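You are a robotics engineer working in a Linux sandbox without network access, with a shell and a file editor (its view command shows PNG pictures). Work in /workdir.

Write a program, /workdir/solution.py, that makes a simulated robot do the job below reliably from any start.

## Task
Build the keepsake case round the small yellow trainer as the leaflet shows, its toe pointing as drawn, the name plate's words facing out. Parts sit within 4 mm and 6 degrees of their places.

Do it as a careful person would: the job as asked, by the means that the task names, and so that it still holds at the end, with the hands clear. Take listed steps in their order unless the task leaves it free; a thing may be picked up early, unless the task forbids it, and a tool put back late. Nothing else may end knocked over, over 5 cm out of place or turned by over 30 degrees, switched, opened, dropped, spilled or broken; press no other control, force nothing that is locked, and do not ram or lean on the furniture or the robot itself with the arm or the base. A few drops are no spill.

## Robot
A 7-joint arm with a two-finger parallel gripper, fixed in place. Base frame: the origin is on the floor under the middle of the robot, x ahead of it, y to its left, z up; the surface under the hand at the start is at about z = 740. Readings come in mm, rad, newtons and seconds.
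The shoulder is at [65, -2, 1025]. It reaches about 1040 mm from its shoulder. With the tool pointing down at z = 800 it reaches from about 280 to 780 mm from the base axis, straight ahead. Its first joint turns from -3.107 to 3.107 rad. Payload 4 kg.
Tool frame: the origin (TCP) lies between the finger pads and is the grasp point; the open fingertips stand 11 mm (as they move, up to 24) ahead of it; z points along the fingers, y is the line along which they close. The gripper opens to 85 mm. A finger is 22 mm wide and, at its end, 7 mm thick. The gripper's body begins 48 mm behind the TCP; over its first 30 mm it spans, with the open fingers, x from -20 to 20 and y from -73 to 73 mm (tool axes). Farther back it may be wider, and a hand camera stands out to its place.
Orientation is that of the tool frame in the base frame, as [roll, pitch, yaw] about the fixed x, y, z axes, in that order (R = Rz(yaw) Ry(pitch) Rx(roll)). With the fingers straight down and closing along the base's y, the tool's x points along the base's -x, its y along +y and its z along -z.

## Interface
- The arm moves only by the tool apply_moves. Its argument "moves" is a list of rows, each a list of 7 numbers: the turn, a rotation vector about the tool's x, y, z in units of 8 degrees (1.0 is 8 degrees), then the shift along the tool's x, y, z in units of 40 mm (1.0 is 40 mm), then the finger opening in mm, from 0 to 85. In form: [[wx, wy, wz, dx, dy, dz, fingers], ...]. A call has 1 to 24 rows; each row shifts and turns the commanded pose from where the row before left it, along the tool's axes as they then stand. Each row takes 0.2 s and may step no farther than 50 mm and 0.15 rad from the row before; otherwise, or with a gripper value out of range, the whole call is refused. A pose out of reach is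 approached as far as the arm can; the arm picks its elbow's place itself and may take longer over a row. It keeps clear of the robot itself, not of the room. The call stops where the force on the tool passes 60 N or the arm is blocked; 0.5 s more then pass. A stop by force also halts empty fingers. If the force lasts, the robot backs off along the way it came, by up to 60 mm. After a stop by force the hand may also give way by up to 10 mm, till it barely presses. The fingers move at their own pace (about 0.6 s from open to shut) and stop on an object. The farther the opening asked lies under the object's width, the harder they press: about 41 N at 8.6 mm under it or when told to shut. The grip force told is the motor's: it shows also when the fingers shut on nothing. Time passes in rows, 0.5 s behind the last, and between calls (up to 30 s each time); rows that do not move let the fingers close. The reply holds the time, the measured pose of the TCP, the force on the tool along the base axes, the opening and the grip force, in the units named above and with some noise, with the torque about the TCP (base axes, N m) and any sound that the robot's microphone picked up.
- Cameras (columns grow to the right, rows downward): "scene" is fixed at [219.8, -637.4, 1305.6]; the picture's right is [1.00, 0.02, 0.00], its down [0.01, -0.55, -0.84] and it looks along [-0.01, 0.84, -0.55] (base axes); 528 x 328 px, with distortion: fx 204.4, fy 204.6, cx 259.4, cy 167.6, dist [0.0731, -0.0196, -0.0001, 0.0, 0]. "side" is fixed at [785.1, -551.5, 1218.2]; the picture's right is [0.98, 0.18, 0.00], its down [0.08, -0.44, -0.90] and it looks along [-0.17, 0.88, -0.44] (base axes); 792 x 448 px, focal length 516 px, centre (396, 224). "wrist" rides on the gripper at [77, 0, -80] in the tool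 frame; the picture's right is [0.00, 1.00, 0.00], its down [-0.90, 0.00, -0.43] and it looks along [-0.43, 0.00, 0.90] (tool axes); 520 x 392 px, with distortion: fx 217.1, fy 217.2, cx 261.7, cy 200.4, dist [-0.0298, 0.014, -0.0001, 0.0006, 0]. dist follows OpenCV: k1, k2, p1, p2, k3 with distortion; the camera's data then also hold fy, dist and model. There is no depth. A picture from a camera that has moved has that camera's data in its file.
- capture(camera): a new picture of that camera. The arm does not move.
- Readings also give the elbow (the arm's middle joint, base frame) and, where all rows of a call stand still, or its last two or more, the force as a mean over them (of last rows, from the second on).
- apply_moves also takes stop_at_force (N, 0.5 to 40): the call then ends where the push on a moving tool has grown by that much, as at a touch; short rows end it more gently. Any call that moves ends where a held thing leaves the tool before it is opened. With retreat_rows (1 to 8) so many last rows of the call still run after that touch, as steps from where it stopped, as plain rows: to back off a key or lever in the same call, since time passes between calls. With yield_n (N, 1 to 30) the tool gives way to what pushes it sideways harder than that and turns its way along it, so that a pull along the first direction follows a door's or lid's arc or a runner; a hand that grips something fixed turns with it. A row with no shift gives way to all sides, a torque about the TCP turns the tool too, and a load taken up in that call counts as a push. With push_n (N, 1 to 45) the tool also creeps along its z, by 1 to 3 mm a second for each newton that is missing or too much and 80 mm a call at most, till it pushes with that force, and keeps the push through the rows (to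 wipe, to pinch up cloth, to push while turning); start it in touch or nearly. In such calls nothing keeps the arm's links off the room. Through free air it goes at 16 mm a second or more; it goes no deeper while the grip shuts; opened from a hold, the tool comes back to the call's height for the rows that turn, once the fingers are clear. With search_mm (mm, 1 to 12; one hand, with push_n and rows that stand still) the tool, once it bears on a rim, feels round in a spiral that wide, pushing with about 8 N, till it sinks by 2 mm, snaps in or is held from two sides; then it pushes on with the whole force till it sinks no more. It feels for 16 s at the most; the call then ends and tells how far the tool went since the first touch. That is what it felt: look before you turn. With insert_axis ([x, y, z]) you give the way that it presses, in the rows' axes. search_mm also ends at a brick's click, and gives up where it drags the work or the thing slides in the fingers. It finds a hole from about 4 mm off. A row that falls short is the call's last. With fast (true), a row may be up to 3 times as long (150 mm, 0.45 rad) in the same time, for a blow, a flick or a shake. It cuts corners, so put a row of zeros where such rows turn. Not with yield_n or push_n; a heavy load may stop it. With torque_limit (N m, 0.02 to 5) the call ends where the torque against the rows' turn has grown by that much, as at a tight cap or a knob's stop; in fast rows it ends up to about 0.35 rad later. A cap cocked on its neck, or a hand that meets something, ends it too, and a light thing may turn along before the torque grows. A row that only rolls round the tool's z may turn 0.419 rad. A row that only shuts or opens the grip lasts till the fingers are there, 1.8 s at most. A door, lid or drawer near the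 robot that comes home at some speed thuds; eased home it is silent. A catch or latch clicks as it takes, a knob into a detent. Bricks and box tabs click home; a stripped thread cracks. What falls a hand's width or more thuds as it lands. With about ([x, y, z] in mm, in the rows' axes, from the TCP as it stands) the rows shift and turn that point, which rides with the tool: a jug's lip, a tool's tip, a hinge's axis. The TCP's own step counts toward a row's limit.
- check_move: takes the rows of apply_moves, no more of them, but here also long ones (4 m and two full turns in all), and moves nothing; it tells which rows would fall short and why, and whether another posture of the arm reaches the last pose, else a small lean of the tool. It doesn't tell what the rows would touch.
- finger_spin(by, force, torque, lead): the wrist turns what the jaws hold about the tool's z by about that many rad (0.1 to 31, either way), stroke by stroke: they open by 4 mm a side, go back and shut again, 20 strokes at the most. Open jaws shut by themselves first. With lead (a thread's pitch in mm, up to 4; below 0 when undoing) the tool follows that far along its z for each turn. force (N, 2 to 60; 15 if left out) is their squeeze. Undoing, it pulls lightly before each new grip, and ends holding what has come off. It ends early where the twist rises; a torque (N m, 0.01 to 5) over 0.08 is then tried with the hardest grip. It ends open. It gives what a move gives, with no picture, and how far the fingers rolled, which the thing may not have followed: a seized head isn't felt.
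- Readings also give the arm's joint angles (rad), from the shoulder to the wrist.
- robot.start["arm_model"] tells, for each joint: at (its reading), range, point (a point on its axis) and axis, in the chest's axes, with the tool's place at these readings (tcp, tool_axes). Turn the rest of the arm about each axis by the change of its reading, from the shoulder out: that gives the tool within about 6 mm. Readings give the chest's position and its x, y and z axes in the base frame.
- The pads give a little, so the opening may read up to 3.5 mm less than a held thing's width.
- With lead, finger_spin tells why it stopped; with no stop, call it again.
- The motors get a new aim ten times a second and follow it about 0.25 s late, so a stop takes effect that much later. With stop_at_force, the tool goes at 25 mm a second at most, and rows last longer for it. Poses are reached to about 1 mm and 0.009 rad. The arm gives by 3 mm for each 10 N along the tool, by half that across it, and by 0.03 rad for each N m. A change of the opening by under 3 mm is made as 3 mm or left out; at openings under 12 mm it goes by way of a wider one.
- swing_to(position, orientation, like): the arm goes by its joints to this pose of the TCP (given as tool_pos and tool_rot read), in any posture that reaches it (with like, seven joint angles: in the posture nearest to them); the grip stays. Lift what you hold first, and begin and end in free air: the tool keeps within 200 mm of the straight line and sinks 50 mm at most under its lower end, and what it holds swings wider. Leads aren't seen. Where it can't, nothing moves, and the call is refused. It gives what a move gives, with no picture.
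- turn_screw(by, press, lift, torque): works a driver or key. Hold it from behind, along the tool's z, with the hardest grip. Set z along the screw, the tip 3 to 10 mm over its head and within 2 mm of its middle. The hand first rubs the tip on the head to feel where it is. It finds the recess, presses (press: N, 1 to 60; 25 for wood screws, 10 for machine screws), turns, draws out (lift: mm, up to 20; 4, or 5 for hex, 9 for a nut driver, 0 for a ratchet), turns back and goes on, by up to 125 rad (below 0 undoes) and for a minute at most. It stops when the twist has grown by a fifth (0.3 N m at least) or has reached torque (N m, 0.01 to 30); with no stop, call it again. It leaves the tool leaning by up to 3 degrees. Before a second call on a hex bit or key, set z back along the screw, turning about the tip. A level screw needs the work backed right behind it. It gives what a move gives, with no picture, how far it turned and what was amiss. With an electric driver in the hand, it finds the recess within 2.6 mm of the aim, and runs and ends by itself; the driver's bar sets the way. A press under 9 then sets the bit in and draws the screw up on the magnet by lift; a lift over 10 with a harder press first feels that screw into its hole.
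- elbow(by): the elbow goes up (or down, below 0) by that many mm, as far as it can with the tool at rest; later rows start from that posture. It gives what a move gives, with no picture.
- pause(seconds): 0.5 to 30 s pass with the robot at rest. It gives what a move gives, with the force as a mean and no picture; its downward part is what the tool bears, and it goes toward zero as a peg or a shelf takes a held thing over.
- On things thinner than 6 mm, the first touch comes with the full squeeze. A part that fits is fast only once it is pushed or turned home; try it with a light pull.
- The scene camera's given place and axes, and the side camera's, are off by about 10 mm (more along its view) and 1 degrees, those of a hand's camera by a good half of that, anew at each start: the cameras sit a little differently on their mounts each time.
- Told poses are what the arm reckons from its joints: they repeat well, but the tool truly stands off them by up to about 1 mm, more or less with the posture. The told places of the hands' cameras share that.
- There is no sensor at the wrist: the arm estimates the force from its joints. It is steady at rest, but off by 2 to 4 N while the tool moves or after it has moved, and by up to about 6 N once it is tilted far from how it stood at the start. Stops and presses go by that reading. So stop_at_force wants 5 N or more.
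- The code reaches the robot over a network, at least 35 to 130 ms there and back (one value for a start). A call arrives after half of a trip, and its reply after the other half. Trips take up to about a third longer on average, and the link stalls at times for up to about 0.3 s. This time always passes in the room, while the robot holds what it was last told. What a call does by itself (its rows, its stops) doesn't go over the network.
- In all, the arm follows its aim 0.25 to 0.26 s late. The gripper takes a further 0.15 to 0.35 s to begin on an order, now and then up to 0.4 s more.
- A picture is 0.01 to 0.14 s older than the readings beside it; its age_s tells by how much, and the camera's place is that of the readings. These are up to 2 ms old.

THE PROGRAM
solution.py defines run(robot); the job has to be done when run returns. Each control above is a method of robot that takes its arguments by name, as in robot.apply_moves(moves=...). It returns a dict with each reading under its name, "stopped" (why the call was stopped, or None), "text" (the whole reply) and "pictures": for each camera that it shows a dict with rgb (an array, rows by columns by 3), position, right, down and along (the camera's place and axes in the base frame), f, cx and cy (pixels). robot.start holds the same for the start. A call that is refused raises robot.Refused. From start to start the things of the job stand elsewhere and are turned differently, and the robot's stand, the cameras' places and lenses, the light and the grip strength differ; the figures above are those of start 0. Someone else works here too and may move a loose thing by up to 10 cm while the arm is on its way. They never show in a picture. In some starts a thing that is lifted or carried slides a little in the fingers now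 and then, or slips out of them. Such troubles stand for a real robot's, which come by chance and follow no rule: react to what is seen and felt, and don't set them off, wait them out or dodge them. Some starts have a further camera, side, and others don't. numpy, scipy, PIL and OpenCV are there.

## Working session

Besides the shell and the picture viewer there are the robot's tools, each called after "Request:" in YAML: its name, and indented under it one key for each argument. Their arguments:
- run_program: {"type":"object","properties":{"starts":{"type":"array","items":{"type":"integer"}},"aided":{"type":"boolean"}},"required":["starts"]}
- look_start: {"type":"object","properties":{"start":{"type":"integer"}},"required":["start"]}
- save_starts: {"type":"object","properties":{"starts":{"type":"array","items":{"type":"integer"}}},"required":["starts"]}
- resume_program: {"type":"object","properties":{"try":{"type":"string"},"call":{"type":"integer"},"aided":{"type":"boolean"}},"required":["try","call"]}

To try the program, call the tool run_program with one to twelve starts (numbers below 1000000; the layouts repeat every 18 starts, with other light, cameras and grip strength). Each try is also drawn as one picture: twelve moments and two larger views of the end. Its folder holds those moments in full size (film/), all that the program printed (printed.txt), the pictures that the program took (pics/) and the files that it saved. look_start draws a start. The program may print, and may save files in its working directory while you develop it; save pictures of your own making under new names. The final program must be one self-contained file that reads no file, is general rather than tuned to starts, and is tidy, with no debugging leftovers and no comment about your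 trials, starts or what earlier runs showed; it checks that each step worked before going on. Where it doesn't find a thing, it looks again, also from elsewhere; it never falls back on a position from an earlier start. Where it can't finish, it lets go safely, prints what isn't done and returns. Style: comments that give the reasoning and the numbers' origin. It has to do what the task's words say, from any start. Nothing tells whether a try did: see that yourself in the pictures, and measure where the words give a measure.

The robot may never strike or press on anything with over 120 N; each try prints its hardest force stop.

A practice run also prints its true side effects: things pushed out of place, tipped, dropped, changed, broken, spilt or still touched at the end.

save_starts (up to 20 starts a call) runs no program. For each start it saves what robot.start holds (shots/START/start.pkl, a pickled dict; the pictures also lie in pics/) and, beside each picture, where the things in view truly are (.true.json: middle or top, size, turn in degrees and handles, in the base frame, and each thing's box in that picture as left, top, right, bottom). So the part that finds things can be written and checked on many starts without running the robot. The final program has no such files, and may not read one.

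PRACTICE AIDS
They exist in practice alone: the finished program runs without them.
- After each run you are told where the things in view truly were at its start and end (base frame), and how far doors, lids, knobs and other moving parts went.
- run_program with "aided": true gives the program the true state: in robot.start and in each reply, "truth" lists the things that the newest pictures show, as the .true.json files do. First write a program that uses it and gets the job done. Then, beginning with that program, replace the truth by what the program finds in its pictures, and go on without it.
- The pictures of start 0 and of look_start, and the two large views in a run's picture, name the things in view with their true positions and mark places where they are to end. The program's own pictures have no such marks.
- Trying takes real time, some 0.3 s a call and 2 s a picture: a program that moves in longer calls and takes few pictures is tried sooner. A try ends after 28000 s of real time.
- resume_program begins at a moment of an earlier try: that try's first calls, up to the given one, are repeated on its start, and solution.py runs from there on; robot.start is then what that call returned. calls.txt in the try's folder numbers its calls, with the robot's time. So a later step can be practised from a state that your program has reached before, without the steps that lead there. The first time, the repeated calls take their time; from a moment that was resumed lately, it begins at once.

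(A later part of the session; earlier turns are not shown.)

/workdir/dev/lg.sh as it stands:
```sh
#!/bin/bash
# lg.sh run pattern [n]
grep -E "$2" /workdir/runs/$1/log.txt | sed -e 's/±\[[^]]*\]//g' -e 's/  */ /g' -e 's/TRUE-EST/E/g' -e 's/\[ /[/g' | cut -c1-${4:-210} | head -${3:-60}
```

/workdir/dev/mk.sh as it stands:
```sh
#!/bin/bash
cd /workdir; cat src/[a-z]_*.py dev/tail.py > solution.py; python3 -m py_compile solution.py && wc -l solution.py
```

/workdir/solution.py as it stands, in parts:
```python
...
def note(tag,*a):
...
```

```bash
cd /workdir; ls runs | tail -30; bash dev/lg.sh 027_start13 'rest|sought|Trouble|Stopped|plan|DROP' 60 220
```

```text
023_start67
024_start68
024_start69
024_start70
024_start71
024_start72
024_start73
024_start74
024_start75
024_start76
024_start77
024_start78
024_start79
025_start1
025_start10
025_start12
025_start13
025_start20
025_start25
025_start5
025_start9
026_start12
027_start1
027_start11
027_start13
027_start22
027_start26
027_start3
027_start5
027_start9
 86.1 v8 plan: back wall 2.3 22 1 [-2.25 0. -12.23 179.32 0. 15.69]
 105.8 v10 plan: back wall 2.1 1 1 [-2.25 0. -12.23 179.32 0. 15.69]
DROP back wall 1.0
Trouble with the back wall: the back wall slipped out of the fingers.
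 185.0 v18 sought: back wall {sup 0.83/0.71 n3227 d [-0. -0. -0.1 -0. -0. -0. ] E[-0.2 -0.1 -1.2 yaw 0.2 tilt 96]} 0.87 [-0.02 -0.99 -0.11]
 185.0 v18 plan: back wall 61.6 4 218 [113. -27.47 -59.84 -61.86 -61.86 -73.72]
 185.0 v18 rest: back wall [599.2 562.08 749. -83.48 39.78 -39.78] [0. -1. 0.] 4 tilt 3.9 7.0
 316.9 v27 sought: back wall {sup 0.87/0.73 n3312 d [-0. 0. -0. -0. -0. 0.] E[-1.0 0.4 -1.3 yaw 0.2 tilt 90]} 0.89 [-0. -1. -0.01]
 316.9 v27 plan: back wall 61.2 4 218 [113. -27.47 -59.84 -61.86 -61.86 -73.72]
 316.9 v27 rest: back wall [599.26 561.85 749. -83.47 39.81 -39.81] [0. -1. 0.] 4 tilt 10.0 7.0
Trouble with the back wall: the back wall slipped out of the fingers.
 430.7 v36 sought: back wall {sup 0.89/0.76 n3243 d [0. -0. -0. -0. -0. 0.] E[-0.9 0.5 0.2 yaw -0.0 tilt 90]} 0.90 [-0. -1. -0.]
 430.7 v36 plan: back wall 61.2 6 220 [113. -27.47 -59.84 -61.86 -61.86 -73.72]
 430.7 v36 rest: back wall [599.36 561.24 749. -83.44 39.88 -39.88] [0. -1. 0.] 4 tilt 10.0 7.0
Trouble with the back wall: the back wall slipped out of the fingers.
 542.7 v45 sought: back wall {sup 0.87/0.75 n3387 d [0. -0. -0.1 0. -0. 0. ] E[-0.7 0.5 0.4 yaw -0.6 tilt 90]} 0.86 [-0. -1. -0.]
 542.7 v45 plan: back wall 61.2 4 220 [113. -27.47 -59.84 -61.86 -61.86 -73.72]
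 542.7 v45 rest: back wall [598.91 561.99 749. -83.48 39.78 -39.78] [0. -1. 0.] 4 tilt 10.0 7.0
 673.0 v54 sought: back wall {sup 0.87/0.71 n3336 d [-0. -0. -0. 0. -0. -0.] E[-0.4 0.5 -2.0 yaw 0.2 tilt 90]} 0.88 [-0. -1. -0.01]
 673.0 v54 plan: back wall 61.2 4 226 [113. -27.47 -59.84 -61.86 -61.86 -73.72]
 673.0 v54 rest: back wall [599.25 561.49 749. -83.45 39.85 -39.85] [0. -1. 0.] 4 tilt 10.0 7.0
 807.4 v63 sought: back wall {sup 0.86/0.68 n3328 d [0. -0. 0. 0. -0. 0.] E[-1.2 0.5 -1.6 yaw 0.3 tilt 90]} 0.90 [-0. -1. -0.01]
 807.4 v63 plan: back wall 61.2 4 222 [113. -27.47 -59.84 -61.86 -61.86 -73.72]
 807.4 v63 rest: back wall [599.25 561.3 749. -83.46 39.84 -39.84] [0. -1. 0.] 4 tilt 10.0 7.0
 937.6 v72 sought: back wall {sup 0.86/0.76 n3312 d [0. -0. 0. 0. 0. 0.] E[-1.0 0.3 -1.2 yaw 0.5 tilt 90]} 0.89 [-0. -1. -0.01]
 937.6 v72 plan: back wall 61.2 4 230 [113. -27.47 -59.84 -61.86 -61.86 -73.72]
 937.6 v72 rest: back wall [599.21 561.45 749. -83.45 39.86 -39.86] [0. -1. 0.] 4 tilt 10.0 7.0
Trouble with the back wall: no grip on the back wall will do for its place.
1068.5 v81 sought: back wall {sup 0.87/0.72 n3343 d [-0. -0. 0. -0. 0. -0.] E[-0.6 0.5 -1.0 yaw -0.4 tilt 90]} 0.88 [-0. -1. -0.]
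1068.5 v81 plan: back wall 61.2 4 228 [113. -27.47 -59.84 -61.86 -61.86 -73.72]
1068.5 v81 rest: back wall [599.07 561.47 749. -83.45 39.85 -39.85] [0. -1. 0.] 4 tilt 10.0 7.0
1202.1 v90 sought: back wall {sup 0.88/0.71 n3348 d [-0. -0. 0.1 -0. -0. -0. ] E[-1.0 0.2 -1.5 yaw 0.3 tilt 90]} 0.88 [-0. -1. -0.01]
1202.1 v90 plan: back wall 61.2 4 218 [113. -27.47 -59.84 -61.86 -61.86 -73.72]
1202.1 v90 rest: back wall [599.31 561.58 749. -83.46 39.82 -39.82] [0. -1. 0.] 4 tilt 10.0 7.0
1332.3 v99 sought: back wall {sup 0.87/0.69 n3338 d [-0. -0. 0. -0. -0. -0.] E[-0.6 0.4 -1.7 yaw 0.0 tilt 90]} 0.89 [-0. -1. -0.01]
1332.3 v99 plan: back wall 61.2 4 220 [113. -27.47 -59.84 -61.86 -61.86 -73.72]
1332.3 v99 rest: back wall [599.33 561.38 749. -83.45 39.87 -39.87] [0. -1. 0.] 4 tilt 10.0 7.0
1462.6 v108 sought: back wall {sup 0.85/0.72 n3321 d [0. 0. -0.1 0. 0. -0. ] E[-0.4 0.2 -1.0 yaw 0.1 tilt 90]} 0.92 [-0. -1. -0.]
1462.6 v108 plan: back wall 61.2 5 222 [113. -27.47 -59.84 -61.86 -61.86 -73.72]
1462.6 v108 rest: back wall [599.3 561.44 749. -83.44 39.88 -39.88] [0. -1. 0.] 4 tilt 10.0 7.0
Trouble with the back wall: no grip on the back wall will do for its place.
1594.8 v117 sought: back wall {sup 0.88/0.76 n3336 d [0. 0. -0. 0. 0. 0.] E[-0.3 0.1 -1.3 yaw 0.2 tilt 90]} 0.87 [-0. -1. -0.01]
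1594.8 v117 plan: back wall 61.2 4 222 [113. -27.47 -59.84 -61.86 -61.86 -73.72]
1594.8 v117 rest: back wall [599.14 561.62 749. -83.46 39.83 -39.83] [0. -1. 0.] 4 tilt 10.0 7.0
1723.5 v126 sought: back wall {sup 0.88/0.74 n3368 d [0. -0. -0. 0. 0. -0.] E[-1.1 0.6 -1.2 yaw 0.4 tilt 90]} 0.86 [-0. -1. -0.]
1723.5 v126 plan: back wall 61.2 4 226 [113. -27.47 -59.84 -61.86 -61.86 -73.72]
1723.5 v126 rest: back wall [599.11 561.57 749. -83.46 39.82 -39.82] [0. -1. 0.] 4 tilt 10.0 7.0
1851.0 v135 sought: back wall {sup 0.87/0.71 n3380 d [-0. 0. 0. -0. -0. 0.] E[-0.6 0.5 -1.5 yaw 0.2 tilt 90]} 0.87 [-0. -1. -0.01]
1851.0 v135 plan: back wall 61.2 4 220 [113. -27.47 -59.84 -61.86 -61.86 -73.72]
1851.0 v135 rest: back wall [599.1 561.72 749. -83.47 39.8 -39.8 ] [0. -1. 0.] 4 tilt 10.0 7.0
1981.1 v144 sought: back wall {sup 0.87/0.74 n3336 d [-0. -0. -0. 0. -0. -0.] E[-0.2 0.3 -1.4 yaw 0.4 tilt 90]} 0.89 [-0. -1. -0.01]
1981.1 v144 plan: back wall 61.2 4 224 [113. -27.47 -59.84 -61.86 -61.86 -73.72]
1981.1 v144 rest: back wall [599.21 561.48 749. -83.46 39.84 -39.84] [0. -1. 0.] 4 tilt 10.0 7.0
Trouble with the back wall: no grip on the back wall will do for its place.
2107.3 v153 sought: back wall {sup 0.87/0.74 n3344 d [-0. 0. 0. -0. -0. 0.] E[-1.1 0.2 -1.6 yaw 0.3 tilt 90]} 0.87 [-0. -1. -0.01]
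2107.3 v153 plan: back wall 61.2 4 218 [113. -27.47 -59.84 -61.86 -61.86 -73.72]
2107.3 v153 rest: back wall [599.02 561.7 749. -83.47 39.8 -39.8 ] [0. -1. 0.] 4 tilt 10.0 7.0
2238.2 v162 sought: back wall {sup 0.87/0.76 n3321 d [-0. -0. -0. 0. 0. -0.] E[-1.1 0.2 -1.1 yaw 0.2 tilt 90]} 0.86 [-0. -1. -0.01]
2238.2 v162 plan: back wall 61.2 4 222 [113. -27.47 -59.84 -61.86 -61.86 -73.72]
2238.2 v162 rest: back wall [599.08 561.73 749. -83.46 39.82 -39.82] [0. -1. 0.] 4 tilt 10.0 7.0
```

```bash
cd /workdir; cat > dev/final.sh <<'E'
#!/bin/bash
cd /workdir; cat src/[a-z]_*.py | grep -vE '^\s*note\(' > solution.py; python3 -m py_compile solution.py && wc -l solution.py; grep -n 'note(' solution.py; awk 'length>120{print FILENAME": "FNR": "length}' solution.py
E
bash dev/final.sh; python3 -c "import pyflakes" ; python3 -c "import pycodestyle"; cat dev/ed.py; cat dev/top.py; python3 dev/why.py 6 "027_start13,27,back wall"
```

```text
1999 solution.py
solution.py: 933: 128
solution.py: 1010: 122
solution.py: 1159: 122
solution.py: 1180: 123
solution.py: 1249: 127
solution.py: 1420: 125
solution.py: 1520: 122
solution.py: 1567: 126
solution.py: 1621: 128
solution.py: 1635: 122
solution.py: 1643: 130
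def sub(f,a,b):
    f='/workdir/src/'+f+'.py'*(not f.endswith('.py')) if not f.startswith('/') else f
    s=open(f).read(); assert s.count(a)==1,(f,a,s.count(a)); open(f,'w').write(s.replace(a,b))
exec(open('/workdir/dev/resc.py').read())
def topview(j,part,label):
    c=(part.pose@part.shape.middle)[:3,3]; im=np.full((400,400,3),235,np.uint8); k=0.8
    def px(p): return np.c_[200-(p[:,1]-c[1])*k,200-(p[:,0]-c[0])*k].round().astype(np.int32)
    B=[]
    for t in j.things:
        if t.local is None: continue
        S=t.shape.solids.at(t.pose)
        for m,a,h in zip(S.middle,S.axes,S.half):
            P=np.array(list(itertools.product((-1,1),repeat=3)))*h@a.T+m
            B.append((t is part,P[:,2].max(),P))
    for own,z,P in sorted(B,key=lambda b:b[:2]):
        H=cv2.convexHull(px(P))
        if own:
            cv2.polylines(im,[H],True,(0,0,255),1)
            for p,q in zip(P[[0,1,4,5]],px(P[[0,1,4,5]])): cv2.putText(im,'%d'%(p[2]-TABLE),tuple(q.tolist()),0,.45,(0,0,200),1)
        else:
            g=int(np.clip(220-(z-TABLE)*1.3,40,220)); cv2.fillConvexPoly(im,H,(g,g,g)); cv2.polylines(im,[H],True,(90,90,90),1)
    cv2.putText(im,label,(4,14),0,.45,(200,0,0),1); cv2.rectangle(im,(0,0),(399,399),(0,0,0),1); return im
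if __name__=='__main__':
  ims=[]
  for r,name,j,part in fallen('pane'):
    try: j.plan_rest(part); ok='OK'
    except Stuck: ok='none'
    ims.append(topview(j,part,r[2:]+' '+name+' '+ok))
  mont(ims,'/tmp/m.png',cols=5,scale=1)
back wall 306 4
   gap 12.5 odd table@0 up 12.5 table strain 0.0 reach 66 roll 1 bend 71 tilt 10 cost 7 w18 [113.  -4. -56.]
   gap 12.4 odd table@0 up 12.4 table strain 3.2 reach 7 roll 1 bend 105 tilt 0 cost 6 w18 [113.  -2. -55.]
   gap 12.4 odd table@0 up 12.4 table strain 0.0 reach 33 roll 1 bend 80 tilt 10 cost 7 w18 [113.  -4. -23.]
   gap 10.2 odd right pane@0 up 10.2 right pane strain 0.1 reach 33 roll -18 bend 81 tilt 10 cost 7 w18 [-113.   -4.  -56.]
  REST [599. 562. 749. -83.  40. -40.] [ 0. -1.  0.] tilt 10 61.2 1sTraceback (most recent call last):
  File "<string>", line 1, in <module>
    import pyflakes
ModuleNotFoundError: No module named 'pyflakes'
Traceback (most recent call last):
  File "<string>", line 1, in <module>
    import pycodestyle
ModuleNotFoundError: No module named 'pycodestyle'
```

Request:
run_program:
  starts: [80,83,85,91]

```text
start 80: the program ran to its end; ended at 644 s after 326 calls; force stops 0; side effects: none; picture: runs/028_start80/film.png
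truly, at the start (base frame, mm): oak case base middle [607.0, 282.0, 750.0], turned 70.0 degrees; case back wall middle [360.0, 518.0, 809.0], turned 56.0 degrees; grooved post middle [705.0, 70.0, 809.0], turned -46.0 degrees; grooved post middle [747.0, 27.0, 809.0], turned -46.0 degrees; small yellow trainer middle [820.0, 138.0, 785.0], turned 44.0 degrees; short pane middle [434.0, 383.0, 799.0], turned 56.0 degrees; short pane middle [513.0, 498.0, 799.0], turned 56.0 degrees; long pane middle [416.0, 480.0, 799.0], turned 56.0 degrees; name plate middle [688.0, 12.0, 764.0], turned -46.0 degrees; oak case lid middle [952.0, -16.0, 767.0], turned -62.0 degrees; pane rack middle [418.0, 479.0, 753.0], turned -34.0 degrees
truly, at the end (base frame, mm): oak case base middle [570.0, 262.0, 750.0], turned 70.0 degrees; case back wall middle [513.0, 282.0, 804.0], turned 70.0 degrees; grooved post middle [569.0, 142.0, 804.0], turned 70.0 degrees; grooved post middle [645.0, 355.0, 804.0], turned 160.0 degrees; small yellow trainer middle [559.0, 266.0, 797.0], turned 71.0 degrees; short pane middle [522.0, 160.0, 810.0], turned -20.0 degrees; short pane middle [597.0, 372.0, 810.0], turned -20.0 degrees; long pane middle [607.0, 248.0, 810.0], turned 70.0 degrees; name plate middle [632.0, 240.0, 767.0], turned 71.0 degrees; oak case lid middle [560.0, 265.0, 870.0], turned -110.0 degrees; pane rack middle [418.0, 479.0, 753.0], turned -34.0 degrees; case lid board middle [832.0, 47.0, 752.0], turned -46.0 degrees; leaflet middle [924.0, 417.0, 873.0], turned -31.0 degrees
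The case is built.

start 83: the program ran to its end; ended at 848 s after 398 calls; force stops 0; side effects: none; picture: runs/028_start83/film.png
truly, at the start (base frame, mm): oak case base middle [336.0, 259.0, 750.0], turned 46.0 degrees; case back wall middle [162.0, 521.0, 809.0], turned 43.0 degrees; grooved post middle [485.0, 66.0, 809.0], turned -43.0 degrees; grooved post middle [529.0, 25.0, 809.0], turned -43.0 degrees; small yellow trainer middle [596.0, 140.0, 785.0], turned 47.0 degrees; short pane middle [206.0, 373.0, 799.0], turned 43.0 degrees; short pane middle [308.0, 468.0, 799.0], turned 43.0 degrees; long pane middle [209.0, 472.0, 799.0], turned 43.0 degrees; name plate middle [471.0, 7.0, 764.0], turned -43.0 degrees; oak case lid middle [740.0, -17.0, 767.0], turned 147.0 degrees; pane rack middle [210.0, 470.0, 753.0], turned -47.0 degrees; leaflet middle [602.0, 508.0, 873.0], turned -49.0 degrees
truly, at the end (base frame, mm): oak case base middle [336.0, 259.0, 750.0], turned 46.0 degrees; case back wall middle [292.0, 301.0, 805.0], turned 46.0 degrees; grooved post middle [286.0, 150.0, 805.0], turned 46.0 degrees; grooved post middle [443.0, 312.0, 805.0], turned 136.0 degrees; small yellow trainer middle [329.0, 266.0, 797.0], turned 46.0 degrees; short pane middle [250.0, 186.0, 810.0], turned -44.0 degrees; short pane middle [407.0, 348.0, 810.0], turned -44.0 degrees; long pane middle [364.0, 231.0, 810.0], turned 46.0 degrees; name plate middle [384.0, 214.0, 767.0], turned 46.0 degrees; oak case lid middle [327.0, 266.0, 870.0], turned -134.0 degrees; pane rack middle [210.0, 470.0, 753.0], turned -47.0 degrees; leaflet middle [602.0, 508.0, 873.0], turned -49.0 degrees; case lid board middle [613.0, 50.0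, 752.0], turned -43.0 degrees
Trouble with the right post: the right post slipped out of the fingers.
Trouble with the trainer: the trainer is not seen in its place.
Trouble with the trainer: the trainer is no longer where it was seen.
The case is built.

start 85: the program ran to its end; ended at 606 s after 311 calls; force stops 0; side effects: none; picture: runs/028_start85/film.png
truly, at the start (base frame, mm): oak case base middle [461.0, 404.0, 750.0], turned -51.0 degrees; case back wall middle [231.0, 684.0, 809.0], turned 36.0 degrees; grooved post middle [548.0, 217.0, 809.0], turned -43.0 degrees; grooved post middle [592.0, 176.0, 809.0], turned -43.0 degrees; small yellow trainer middle [659.0, 291.0, 785.0], turned 47.0 degrees; short pane middle [255.0, 531.0, 799.0], turned 36.0 degrees; short pane middle [368.0, 613.0, 799.0], turned 36.0 degrees; long pane middle [271.0, 629.0, 799.0], turned 36.0 degrees; name plate middle [534.0, 158.0, 764.0], turned -43.0 degrees; oak case lid middle [819.0, 144.0, 764.0], turned -94.0 degrees; pane rack middle [272.0, 627.0, 753.0], turned -54.0 degrees
truly, at the end (base frame, mm): oak case base middle [461.0, 404.0, 750.0], turned -51.0 degrees; case back wall middle [508.0, 442.0, 804.0], turned -51.0 degrees; grooved post middle [359.0, 467.0, 804.0], turned -51.0 degrees; grooved post middle [501.0, 292.0, 804.0], turned 38.0 degrees; small yellow trainer middle [469.0, 412.0, 797.0], turned -51.0 degrees; short pane middle [398.0, 499.0, 810.0], turned 39.0 degrees; short pane middle [540.0, 323.0, 810.0], turned 39.0 degrees; long pane middle [430.0, 379.0, 810.0], turned 129.0 degrees; name plate middle [410.0, 363.0, 767.0], turned -51.0 degrees; oak case lid middle [470.0, 412.0, 870.0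], turned -51.0 degrees; pane rack middle [272.0, 627.0, 753.0], turned -54.0 degrees; case lid board middle [676.0, 201.0, 752.0], turned -43.0 degrees; leaflet middle [706.0, 627.0, 873.0], turned -54.0 degrees
The case is built.

start 91: the program ran to its end; ended at 1099 s after 540 calls; force stops 0; side effects: none; picture: runs/028_start91/film.png
truly, at the start (base frame, mm): oak case base middle [448.0, 219.0, 750.0], turned 22.0 degrees; case back wall middle [228.0, 447.0, 809.0], turned 49.0 degrees; grooved post middle [543.0, -5.0, 809.0], turned -37.0 degrees; grooved post middle [591.0, -41.0, 809.0], turned -37.0 degrees; small yellow trainer middle [646.0, 81.0, 785.0], turned 53.0 degrees; short pane middle [286.0, 303.0, 799.0], turned 49.0 degrees; short pane middle [378.0, 408.0, 799.0], turned 49.0 degrees; long pane middle [279.0, 402.0, 799.0], turned 49.0 degrees; name plate middle [535.0, -65.0, 764.0], turned -37.0 degrees; oak case lid middle [805.0, -52.0, 767.0], turned 11.0 degrees; pane rack middle [281.0, 400.0, 753.0], turned -41.0 degrees
truly, at the end (base frame, mm): oak case base middle [448.0, 219.0, 750.0], turned 22.0 degrees; case back wall middle [426.0, 275.0, 804.0], turned 22.0 degrees; grooved post middle [358.0, 140.0, 804.0], turned 21.0 degrees; grooved post middle [568.0, 225.0, 804.0], turned 112.0 degrees; small yellow trainer middle [444.0, 229.0, 797.0], turned 22.0 degrees; short pane middle [339.0, 187.0, 810.0], turned 112.0 degrees; short pane middle [550.0, 271.0, 810.0], turned 112.0 degrees; long pane middle [463.0, 182.0, 810.0], turned 22.0 degrees; name plate middle [535.0, -67.0, 764.0], turned 143.0 degrees; oak case lid middle [805.0, -52.0, 767.0], turned 11.0 degrees; case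 lid board middle [672.0, -8.0, 752.0], turned -37.0 degrees
Looking again: the parts on the rack are not seen.
Looking again: the arm was stopped on its way (it found no way there; nothing moved).
Trouble with the name plate: the name plate does not go in.
Trouble with the name plate: the name plate does not go in.
Trouble with the name plate: the name plate does not go in.
Trouble with the name plate: the name plate does not go in.
Trouble with the name plate: the name plate slipped out of the fingers.
Trouble with the name plate: there is no clear way for the hand.
Trouble with the name plate: there is no clear way for the hand.
Stopped: the name plate could not be put in. Not in place: name plate, lid.
```

View /workdir/runs/028_start91/film.png

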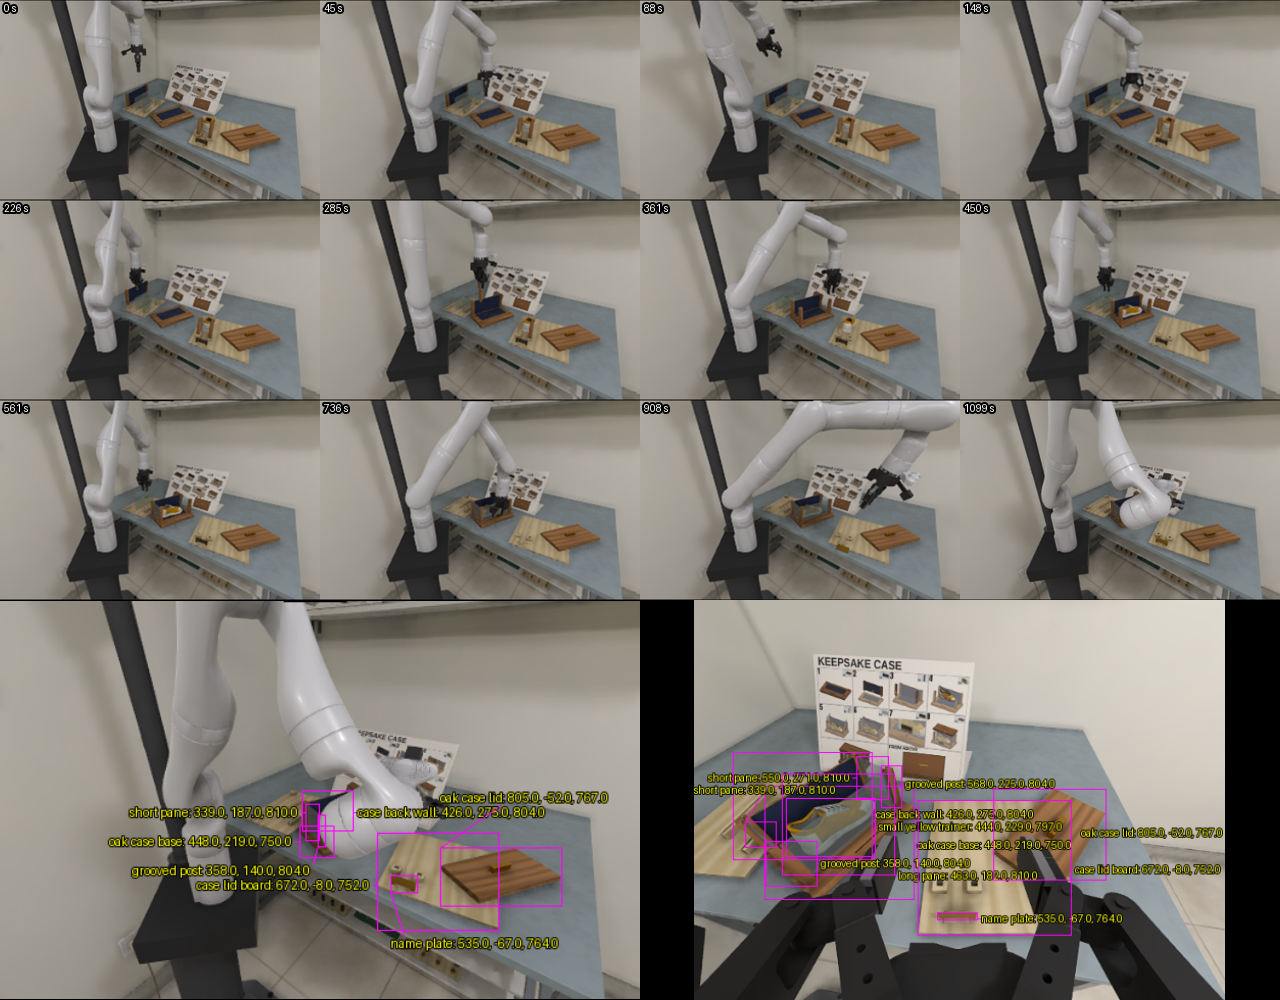

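```bash
cd /workdir; cp solution.py dev/final_028.py; bash dev/mk.sh; ls runs/028_start91 runs/028_start91/pics | head -80
```

```text
2081 solution.py
runs/028_start91:
calls.txt
film
film.png
pics
printed.txt
solution.py

runs/028_start91/pics:
000_scene.json
000_scene.png
000_side.json
000_side.png
000_wrist.json
000_wrist.png
004_wrist.json
004_wrist.png
007_wrist.json
007_wrist.png
011_wrist.json
011_wrist.png
014_wrist.json
014_wrist.png
018_wrist.json
018_wrist.png
022_wrist.json
022_wrist.png
026_wrist.json
026_wrist.png
030_wrist.json
030_wrist.png
036_wrist.json
036_wrist.png
039_wrist.json
039_wrist.png
051_wrist.json
051_wrist.png
055_wrist.json
055_wrist.png
058_wrist.json
058_wrist.png
062_wrist.json
062_wrist.png
066_wrist.json
066_wrist.png
069_wrist.json
069_wrist.png
073_wrist.json
073_wrist.png
076_wrist.json
076_wrist.png
081_wrist.json
081_wrist.png
088_wrist.json
088_wrist.png
093_wrist.json
093_wrist.png
100_wrist.json
100_wrist.png
112_wrist.json
112_wrist.png
115_wrist.json
115_wrist.png
121_wrist.json
121_wrist.png
126_wrist.json
126_wrist.png
133_wrist.json
133_wrist.png
144_wrist.json
144_wrist.png
147_wrist.json
147_wrist.png
153_wrist.json
153_wrist.png
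158_wrist.json
158_wrist.png
165_wrist.json
165_wrist.png
176_wrist.json
```

Request:
run_program:
  starts: [91]
  aided: true

```text
start 91: the program ran to its end; ended at 95 s after 42 calls; force stops 0; side effects: none; picture: runs/029_start91/film.png
truly, at the start (base frame, mm): oak case base middle [448.0, 219.0, 750.0], turned 22.0 degrees; case back wall middle [228.0, 447.0, 809.0], turned 49.0 degrees; grooved post middle [543.0, -5.0, 809.0], turned -37.0 degrees; grooved post middle [591.0, -41.0, 809.0], turned -37.0 degrees; small yellow trainer middle [646.0, 81.0, 785.0], turned 53.0 degrees; short pane middle [286.0, 303.0, 799.0], turned 49.0 degrees; short pane middle [378.0, 408.0, 799.0], turned 49.0 degrees; long pane middle [279.0, 402.0, 799.0], turned 49.0 degrees; name plate middle [535.0, -65.0, 764.0], turned -37.0 degrees; oak case lid middle [805.0, -52.0, 767.0], turned 11.0 degrees; pane rack middle [281.0, 400.0, 753.0], turned -41.0 degrees
truly, at the end (base frame, mm): oak case base middle [448.0, 219.0, 750.0], turned 22.0 degrees; case back wall middle [228.0, 447.0, 809.0], turned 49.0 degrees; grooved post middle [543.0, -5.0, 809.0], turned -37.0 degrees; grooved post middle [591.0, -41.0, 809.0], turned -37.0 degrees; small yellow trainer middle [646.0, 81.0, 785.0], turned 53.0 degrees; short pane middle [286.0, 303.0, 799.0], turned 49.0 degrees; short pane middle [378.0, 408.0, 799.0], turned 49.0 degrees; long pane middle [279.0, 402.0, 799.0], turned 49.0 degrees; name plate middle [535.0, -65.0, 764.0], turned -37.0 degrees; oak case lid middle [805.0, -52.0, 767.0], turned 11.0 degrees
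Looking again: the parts on the rack are not seen.
Looking again: the arm was stopped on its way (it found no way there; nothing moved).
Looking again: the arm was stopped on its way (it found no way there; nothing moved).
Stopped: the kit is not found. Not in place: back wall, left post, right post, trainer, left pane, right pane, long pane, name plate, lid.
cpu 26
```

```bash
cd /workdir; cut -c1-330 runs/029_start91/log.txt; cut -c1-200 runs/029_start91/calls.txt | tail -32; cat /tmp/m.py
```

```text
  19.2 v3 survey: leaflet [593. 350. -47.] 0.84
  19.2 v3 survey: base [447. 237.  21.] 0.73
  19.2 v3 survey: board [671.   0. -37.] 0.83
  19.2 v3 survey: rack [1000. -256. -142.] 0.81
  19.2 v3 survey: trainer [643.  85.  53.] 0.81
  19.2 v3 survey: lid [788. -34.  10.] 0.93
  58.1 v7 calibrated: base {sup 0.98/0.96 n1943 d [ 0.  0.  0.  0.  0. -0.] ±[0. 0. 0. 0. 0. 0.] TRUE-EST[-1.0 0.4 -0.5 yaw 0.0 tilt 0]} [  0.63   2.33 -15.41  -0.02   0.78  -0.39]
  58.1 v7 twins: leaflet [0.0]
  58.1 v7 settled: leaflet {sup 0.00/0.00 n0 d [0. 0. 0. 0. 0. 0.] ±[3. 3. 0. 0. 0. 1.] TRUE-EST[6.9 -2.3 1.0 yaw 1.0 tilt 0]}
  58.1 v7 twins: board [0.98]
  58.1 v7 settled: board {sup 0.98/0.96 n314 d [ 0. -0.  0.  0.  0.  0.] ±[0.2 0.1 0.2 0.  0.  0.1] TRUE-EST[-1.2 -0.9 -0.7 yaw -0.1 tilt 0]}
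  58.1 v7 twins: rack [0.1]
  58.1 v7 settled: rack {sup 0.10/0.09 n109 d [-0.1  0.8  0.   0.   0.   0.3] ±[0.7 1.  0.3 0.  0.  0.4] TRUE-EST[331.8 -952.1 -0.5 yaw 19.5 tilt 0]}
  58.1 v7 twins: trainer [0.79, 0.39]
  58.1 v7 settled: trainer {sup 0.79/0.77 n452 d [-0.2 -0.1  0.   0.   0.  -0. ] ±[0.1 0.2 0.2 0.  0.  0.2] TRUE-EST[-0.3 1.0 -0.5 yaw -0.2 tilt 0]}
  58.1 v7 twins: lid [0.91]
  58.1 v7 settled: lid {sup 0.91/0.91 n342 d [ 0.  -0.1 -0.2  0.1 -0.1 -0. ] ±[0.3 0.2 0.4 0.2 0.1 0.1] TRUE-EST[4.7 0.8 -1.7 yaw -0.8 tilt 0]}
  58.1 v7 right way: rack [0.17 0.14]
Looking again: the parts on the rack are not seen.
  87.7 v9 refused: 3 [-0.71 -0.34 -0.    2.03 -0.14  0.85  0.24] [0.747, -0.333, 0.01, 2.03, 0.136, 0.846, -0.236] it found no way there; nothing moved
  90.6 v9 refused: 2 [-0.71 -0.34 -0.    2.03 -0.14  0.85  0.24] [0.026, -0.332, 0.007, 2.025, 0.003, 0.853, -0.002] it found no way there; nothing moved
  92.5 v9 refused: 1 [-0.71 -0.34 -0.    2.03 -0.14  0.85  0.24] [-0.34, -0.333, 0.01, 2.028, -0.079, 0.853, 0.133] it found no way there; nothing moved
  93.9 v9 refused: 0 [-0.71 -0.34 -0.    2.03 -0.14  0.85  0.24] [-0.494, -0.333, 0.03, 2.028, -0.103, 0.853, 0.185] it found no way there; nothing moved
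Looking again: the arm was stopped on its way (it found no way there; nothing moved).
  93.9 v9 refused: 3 [-0.33 -0.1  -0.    1.87 -0.05  0.77  0.09] [-0.494, -0.333, 0.03, 2.028, -0.103, 0.853, 0.185] it found no way there; nothing moved
  93.9 v9 refused: 2 [-0.41 -0.22  0.01  1.95 -0.08  0.81  0.14] [-0.494, -0.333, 0.03, 2.028, -0.103, 0.853, 0.185] it found no way there; nothing moved
  93.9 v9 refused: 1 [-0.45 -0.28  0.02  1.99 -0.09  0.83  0.16] [-0.494, -0.333, 0.03, 2.028, -0.103, 0.853, 0.185] it found no way there; nothing moved
  93.9 v9 refused: 0 [-0.47 -0.3   0.03  2.01 -0.1   0.84  0.17] [-0.494, -0.333, 0.03, 2.028, -0.103, 0.853, 0.185] it found no way there; nothing moved
Looking again: the arm was stopped on its way (it found no way there; nothing moved).
Stopped: the kit is not found. Not in place: back wall, left post, right post, trainer, left pane, right pane, long pane, name plate, lid.
cpu 26
3 9.0 s capture
4 11.1 s swing_to
5 12.2 s pause
6 12.3 s capture
7 14.5 s swing_to
8 15.6 s pause
9 15.7 s capture
10 18.1 s swing_to
11 19.2 s pause
12 19.4 s capture
13 37.1 s swing_to
14 38.3 s pause
15 38.4 s capture
16 43.5 s swing_to
17 44.7 s pause
18 44.8 s capture
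19 50.6 s swing_to
20 51.7 s pause
21 51.9 s capture
22 57.0 s swing_to
23 58.1 s pause
24 58.3 s capture
25 74.3 s apply_moves
26 82.8 s swing_to
27 84.0 s pause
28 84.1 s capture
29 86.5 s swing_to
30 87.7 s pause
31 87.8 s capture
32 90.6 s swing_to
33 92.5 s swing_to
34 93.9 s swing_to
exec(open('/workdir/dev/vw.py').read())
import sys
V=pickle.load(open(f'/workdir/runs/{sys.argv[1]}/views.pkl','rb'))
mont([V[int(k)]['pic']['wrist']['rgb'] for k in sys.argv[2:]],'/tmp/m.png',cols=2,scale=1)
```

```bash
cd /workdir; python3 /tmp/m.py 029_start91 0 1 2 3; cat dev/vw.py | head -40; tail -n +355 runs/028_start91/calls.txt | awk '{printf "%s:%s:%s ", $1,$2,substr($4,1,5)}'; cat runs/028_start91/pics/355_wrist.json 2>/dev/null| head -c 600; ls runs/028_start91/pics/*.png | tail -32 | xargs -n1 basename | tr '\n' ' '
```

```text
exec(open('/workdir/dev/off.py').read())
import re
_t=open('/workdir/dev/tail.py').read()
exec(_t[_t.index('_NAMES'):_t.index('_LOG=')])
def views(run):
    L=pickle.load(open(f'/workdir/runs/{run}/views.pkl','rb')); out=[]
    for d in L:
        v=View(d['pic']['wrist'],d['tool'],d['gap']); v.d=d; out.append(v)
    return out
def lines(run):
    f=f'/workdir/runs/{run}/log.txt'
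    if not os.path.exists(f): f=f'/workdir/runs/{run}/printed.txt'
    out=[]
    for l in open(f):
        m=re.match(r'\s*([\d.]+) v(\d+) ([^:]+): (.*)',l)
        if m: out.append((int(m[2]),m[3],m[4]))
    return out
def find(run,tag,name): return [k for k,t,r in lines(run) if t==tag and r.startswith(name)]
def terr(v,name,pose):
    L=[t for t in v.d['truth'] or [] if t['name']==_NAMES[name]]
    if not L: return np.full(5,np.nan)
    c=carry(pose,_CENTRE[name]); t=min(L,key=lambda t:np.linalg.norm(c-t['centre']))
    per=90 if 'post' in name or name in('rack','board') else 180
    return np.r_[(t['centre']-c)@pose[:3,:3],(t['yaw']-yaw_of(pose)+per/2)%per-per/2,t['tilt']]
SH={t.name:t.shape for g in kit() for t in g}
def others(v,name):
    h=v.d['held'] and v.d['held'][0]
    return sum((SH[n].solids.at(p) for n,p in v.d['things'].items() if n not in(name,h) and not SH[n].glass),Boxes())
355:731.8:apply 356:733.0:pause 357:734.9:apply 358:736.0:apply 359:737.0:apply 360:738.1:pause 361:740.1:apply 362:741.2:apply 363:742.1:apply 364:743.2:pause 365:745.3:apply 366:746.4:apply 367:747.2:apply 368:748.4:pause 369:750.5:apply 370:754.4:apply 371:757.2:swing 372:758.3:pause 373:758.5:captu 374:760.7:swing 375:765.5:apply 376:768.0:apply 377:769.2:pause 378:772.3:apply 379:773.7:apply 380:775.0:apply 381:776.1:pause 382:779.4:apply 383:780.3:apply 384:781.5:apply 385:782.7:pause 386:784.8:apply 387:785.8:apply 388:786.7:apply 389:787.9:pause 390:789.9:apply 391:790.8:apply 392:791.8:apply 393:793.0:pause 394:794.8:apply 395:795.9:apply 396:796.7:apply 397:797.9:pause 398:800.0:apply 399:800.8:apply 400:802.1:apply 401:803.3:pause 402:805.2:apply 403:806.3:apply 404:807.1:apply 405:808.4:pause 406:810.3:apply 407:811.4:apply 408:812.2:apply 409:813.4:pause 410:815.4:apply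 411:818.5:apply 412:820.7:swing 413:821.9:pause 414:822.1:captu 415:824.4:swing 416:829.3:apply 417:831.7:apply 418:832.9:pause 419:835.5:apply 420:837.1:apply 421:838.1:apply 422:839.2:pause 423:843.1:apply 424:844.5:apply 425:845.8:apply 426:846.8:apply 427:847.9:pause 428:849.8:apply 429:850.6:apply 430:851.7:pause 431:853.2:apply 432:854.0:apply 433:855.2:pause 434:856.6:apply 435:857.5:apply 436:858.7:pause 437:860.2:apply 438:861.1:apply 439:862.2:pause 440:863.7:apply 441:864.5:apply 442:865.7:pause 443:867.2:apply 444:868.2:apply 445:869.4:pause 446:870.9:apply 447:874.0:apply 448:876.3:swing 449:877.4:pause 450:877.6:captu 451:879.9:swing 452:884.7:apply 453:887.3:apply 454:888.4:pause 455:891.0:apply 456:892.5:apply 457:893.7:apply 458:894.8:pause 459:896.8:apply 460:901.1:apply 461:907.1:swing 462:908.2:pause 463:908.4:captu 464:913.7:swing 465:914.8:pause 466:915.0:captu 467:916.3:swing 468:929.0:swing 469:930.1:swing 470:931.3:pause 471:931.4:captu 472:936.7:swing 473:937.8:pause 474:938.0:captu 475:951.2:swing 476:952.3:pause 477:952.5:captu 478:953.7:swing 479:959.4:swing 480:960.6:swing 481:961.8:pause 482:962.1:captu 483:963.5:swing 484:977.4:swing 485:978.6:swing 486:979.7:pause 487:979.8:captu 488:985.8:swing 489:986.9:pause 490:987.0:captu 491:1006.0:apply 492:1007.2:swing 493:1012.2:swing 494:1013.4:swing 495:1019.1:apply 496:1021.8:apply 497:1023.3:apply 498:1024.4:pause 499:1025.5:pause 500:1025.7:captu 501:1027.8:apply 502:1030.9:apply 503:1038.2:swing 504:1039.3:pause 505:1039.4:captu 506:1040.8:swing 507:1045.6:swing 508:1049.2:swing 509:1051.9:swing 510:1053.1:swing 511:1058.1:apply 512:1060.6:apply 513:1061.7:pause 514:1065.0:apply 515:1066.6:apply 516:1068.3:apply 517:1069.6:apply 518:1070.7:pause 519:1073.8:apply 520:1075.2:apply 521:1076.7:apply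 522:1077.9:apply 523:1079.0:pause 524:1081.1:apply 525:1082.8:apply 526:1084.1:apply 527:1084.9:apply 528:1086.0:pause 529:1088.1:apply 530:1089.5:apply 531:1090.8:apply 532:1094.0:apply 533:1098.0:apply 534:1099.2:apply 227_wrist.png 233_wrist.png 245_wrist.png 248_wrist.png 254_wrist.png 259_wrist.png 265_wrist.png 277_wrist.png 280_wrist.png 286_wrist.png 291_wrist.png 297_wrist.png 309_wrist.png 312_wrist.png 319_wrist.png 325_wrist.png 331_wrist.png 373_wrist.png 375_wrist.png 415_wrist.png 458_wrist.png 495_wrist.png 509_wrist.png 512_wrist.png 517_wrist.png 520_wrist.png 523_wrist.png 529_wrist.png 534_wrist.png 537_wrist.png 548_wrist.png 553_wrist.png 
```

View /tmp/m.png

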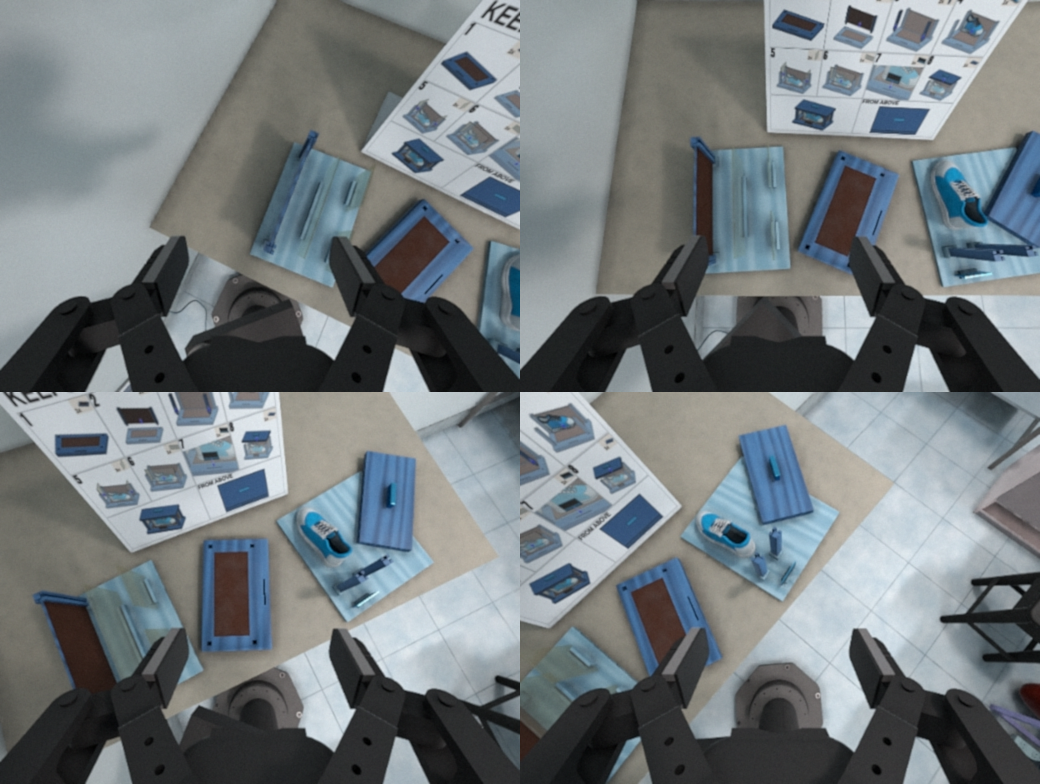

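```bash
cd /workdir; python3 - <<'E'
import cv2,numpy as np
ims=[cv2.imread(f'runs/028_start91/pics/{k}_wrist.png') for k in (319,325,331,373,375,415)]
cv2.imwrite('/tmp/m.png',np.vstack([np.hstack(ims[:3]),np.hstack(ims[3:])]))
E
cat runs/028_start91/pics/331_wrist.json
```

```text
{"position": [445.1, 228.9, 888.8], "right": [0.928, 0.3726, -0.0003], "down": [0.3375, -0.8402, 0.4245], "along": [0.1579, -0.3941, -0.9054], "f": 217.1, "cx": 261.7, "cy": 200.4, "fy": 217.2, "dist": [-0.0298, 0.014, -0.0001, 0.0006, 0], "model": "radial", "age_s": 0.123}
```

View /tmp/m.png

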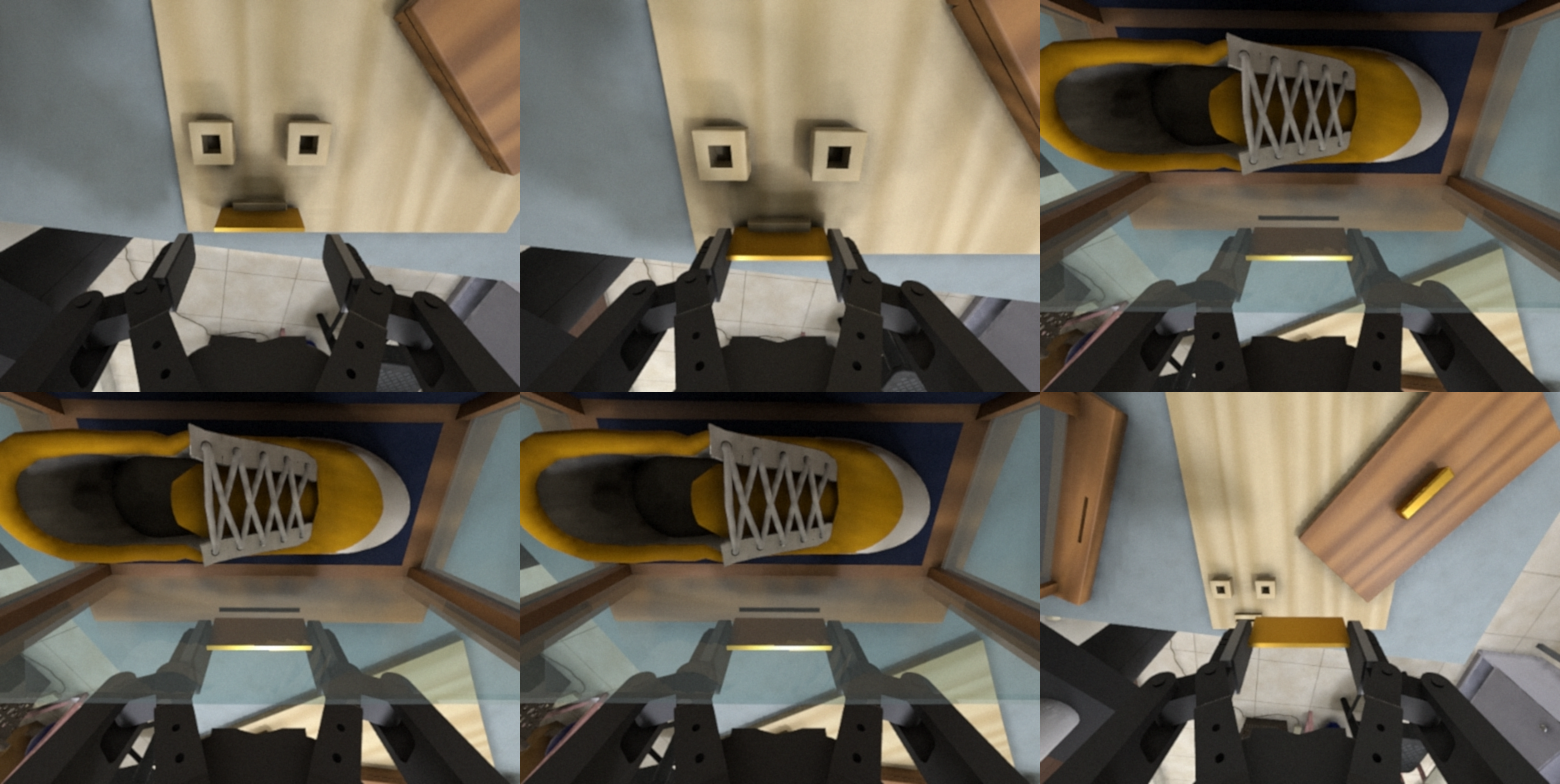

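```bash
cd /workdir; python3 - <<'E'
import cv2,numpy as np
a=cv2.resize(cv2.imread('start0/pics/000_scene.png'),None,fx=1.4,fy=1.4); b=cv2.imread('start0/pics/000_side.png')
H=max(a.shape[0],b.shape[0]); p=lambda i:cv2.copyMakeBorder(i,0,H-i.shape[0],0,0,0)
cv2.imwrite('/tmp/m.png',np.hstack([p(a),p(b)]))
E
grep -h refused runs/02[3-9]*/log.txt | grep 'refused: 0' | cut -c1-220 | head -20; grep -h refused runs/0[12]*/log.txt | sed 's/.*\] //' | sed 's/[0-9]\+/N/g' | sort | uniq -c
```

```text
 417.3 v39 refused: 0 [ 1.71  0.32  0.01  1.74  0.6   1.34 -1.91] [1.569, 0.408, 0.024, 1.567, 0.482, 1.431, -1.726] it found no way there; nothing moved
 418.9 v39 refused: 0 [ 1.85  0.24  0.    1.9   0.72  1.26 -2.1 ] [1.602, 0.332, -0.133, 1.731, 0.639, 1.372, -1.951] it found no way there; nothing moved
 421.6 v40 refused: 0 [ 1.49  0.27 -0.45  1.88  0.81  1.35 -2.18] [1.44, 0.284, -0.511, 1.894, 0.822, 1.354, -2.206] it found no way there; nothing moved
 422.8 v40 refused: 0 [ 1.54  0.26 -0.38  1.87  0.79  1.35 -2.16] [1.443, 0.281, -0.511, 1.887, 0.824, 1.368, -2.199] it found no way there; nothing moved
 423.6 v40 refused: 0 [ 1.54  0.26 -0.38  1.87  0.79  1.37 -2.15] [1.442, 0.278, -0.511, 1.876, 0.819, 1.377, -2.187] it found no way there; nothing moved
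 424.7 v40 refused: 0 [ 1.64  0.24 -0.26  1.86  0.76  1.35 -2.11] [1.445, 0.279, -0.513, 1.864, 0.819, 1.396, -2.176] it found no way there; nothing moved
 425.5 v40 refused: 0 [ 1.54  0.25 -0.38  1.84  0.78  1.39 -2.12] [1.44, 0.269, -0.513, 1.852, 0.812, 1.403, -2.161] it found no way there; nothing moved
 426.4 v40 refused: 0 [ 1.64  0.23 -0.26  1.83  0.76  1.38 -2.08] [1.44, 0.265, -0.513, 1.845, 0.81, 1.412, -2.152] it found no way there; nothing moved
 427.2 v40 refused: 0 [ 1.64  0.23 -0.26  1.83  0.75  1.39 -2.07] [1.438, 0.258, -0.513, 1.834, 0.805, 1.422, -2.136] it found no way there; nothing moved
 428.1 v40 refused: 0 [ 1.85  0.2   0.    1.82  0.7   1.35 -2.01] [1.436, 0.253, -0.515, 1.824, 0.801, 1.431, -2.126] it found no way there; nothing moved
 471.6 v43 refused: 0 [ 1.67  0.35  0.    2.17  0.86  0.98 -2.39] [1.548, 0.393, 0.021, 2.068, 0.724, 1.033, -2.154] it found no way there; nothing moved
  86.2 v7 refused: 0 [ 1.91 -0.18  0.    1.93  0.2   0.81 -0.35] [1.602, -0.061, -0.133, 1.833, 0.176, 0.862, -0.007] it found no way there; nothing moved
  96.7 v8 refused: 0 [-0.71 -0.34 -0.    2.03 -0.14  0.85  0.24] [-0.391, -0.311, -0.007, 2.009, -0.093, 0.85, 0.175] it found no way there; nothing moved
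  99.7 v9 refused: 0 [-0.6  -0.34  0.1   2.03 -0.05  0.84  0.15] [-0.513, -0.344, 0.117, 2.035, -0.033, 0.841, 0.126] it found no way there; nothing moved
 101.4 v9 refused: 0 [-0.69 -0.33  0.09  2.03 -0.07  0.84  0.18] [-0.539, -0.34, 0.141, 2.033, -0.021, 0.838, 0.115] it found no way there; nothing moved
 102.4 v9 refused: 0 [-0.72 -0.32  0.11  2.02 -0.06  0.84  0.17] [-0.564, -0.337, 0.168, 2.03, -0.009, 0.836, 0.108] it found no way there; nothing moved
 103.6 v9 refused: 0 [-0.87 -0.31  0.06  2.02 -0.12  0.84  0.24] [-0.586, -0.337, 0.197, 2.028, 0.002, 0.834, 0.105] it found no way there; nothing moved
 104.7 v9 refused: 0 [-0.77 -0.31  0.17  2.01 -0.04  0.84  0.16] [-0.613, -0.326, 0.222, 2.018, 0.019, 0.84, 0.096] it found no way there; nothing moved
 106.1 v9 refused: 0 [-0.92 -0.3   0.11  2.01 -0.09  0.84  0.22] [-0.637, -0.326, 0.25, 2.016, 0.03, 0.84, 0.091] it found no way there; nothing moved
 107.2 v9 refused: 0 [-0.94 -0.3   0.14  2.   -0.08  0.84  0.22] [-0.661, -0.323, 0.279, 2.012, 0.04, 0.836, 0.087] it found no way there; nothing moved
     11 Trouble with the right post: a swing was refused (it found no way there; nothing moved).
      4 Trouble with the trainer: a swing was refused (it found no way there; nothing moved).
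      2 [-N.N, N.N, -N.N, N.N, -N.N, N.N, N.N]
      1 [-N.N, N.N, N.N, N.N, -N.N, N.N, -N.N]
      2 [N.N, N.N, -N.N, N.N, -N.N, -N.N, N.N]
     15 [N.N, N.N, -N.N, N.N, -N.N, N.N, -N.N]
    128 [N.N, N.N, -N.N, N.N, N.N, N.N, -N.N]
      3 [N.N, N.N, -N.N, N.N, N.N, N.N, N.N]
      1 [N.N, N.N, N.N, N.N, -N.N, -N.N, N.N]
     26 [N.N, N.N, N.N, N.N, -N.N, N.N, -N.N]
     69 [N.N, N.N, N.N, N.N, N.N, N.N, -N.N]
    904 it found no way there; nothing moved
```

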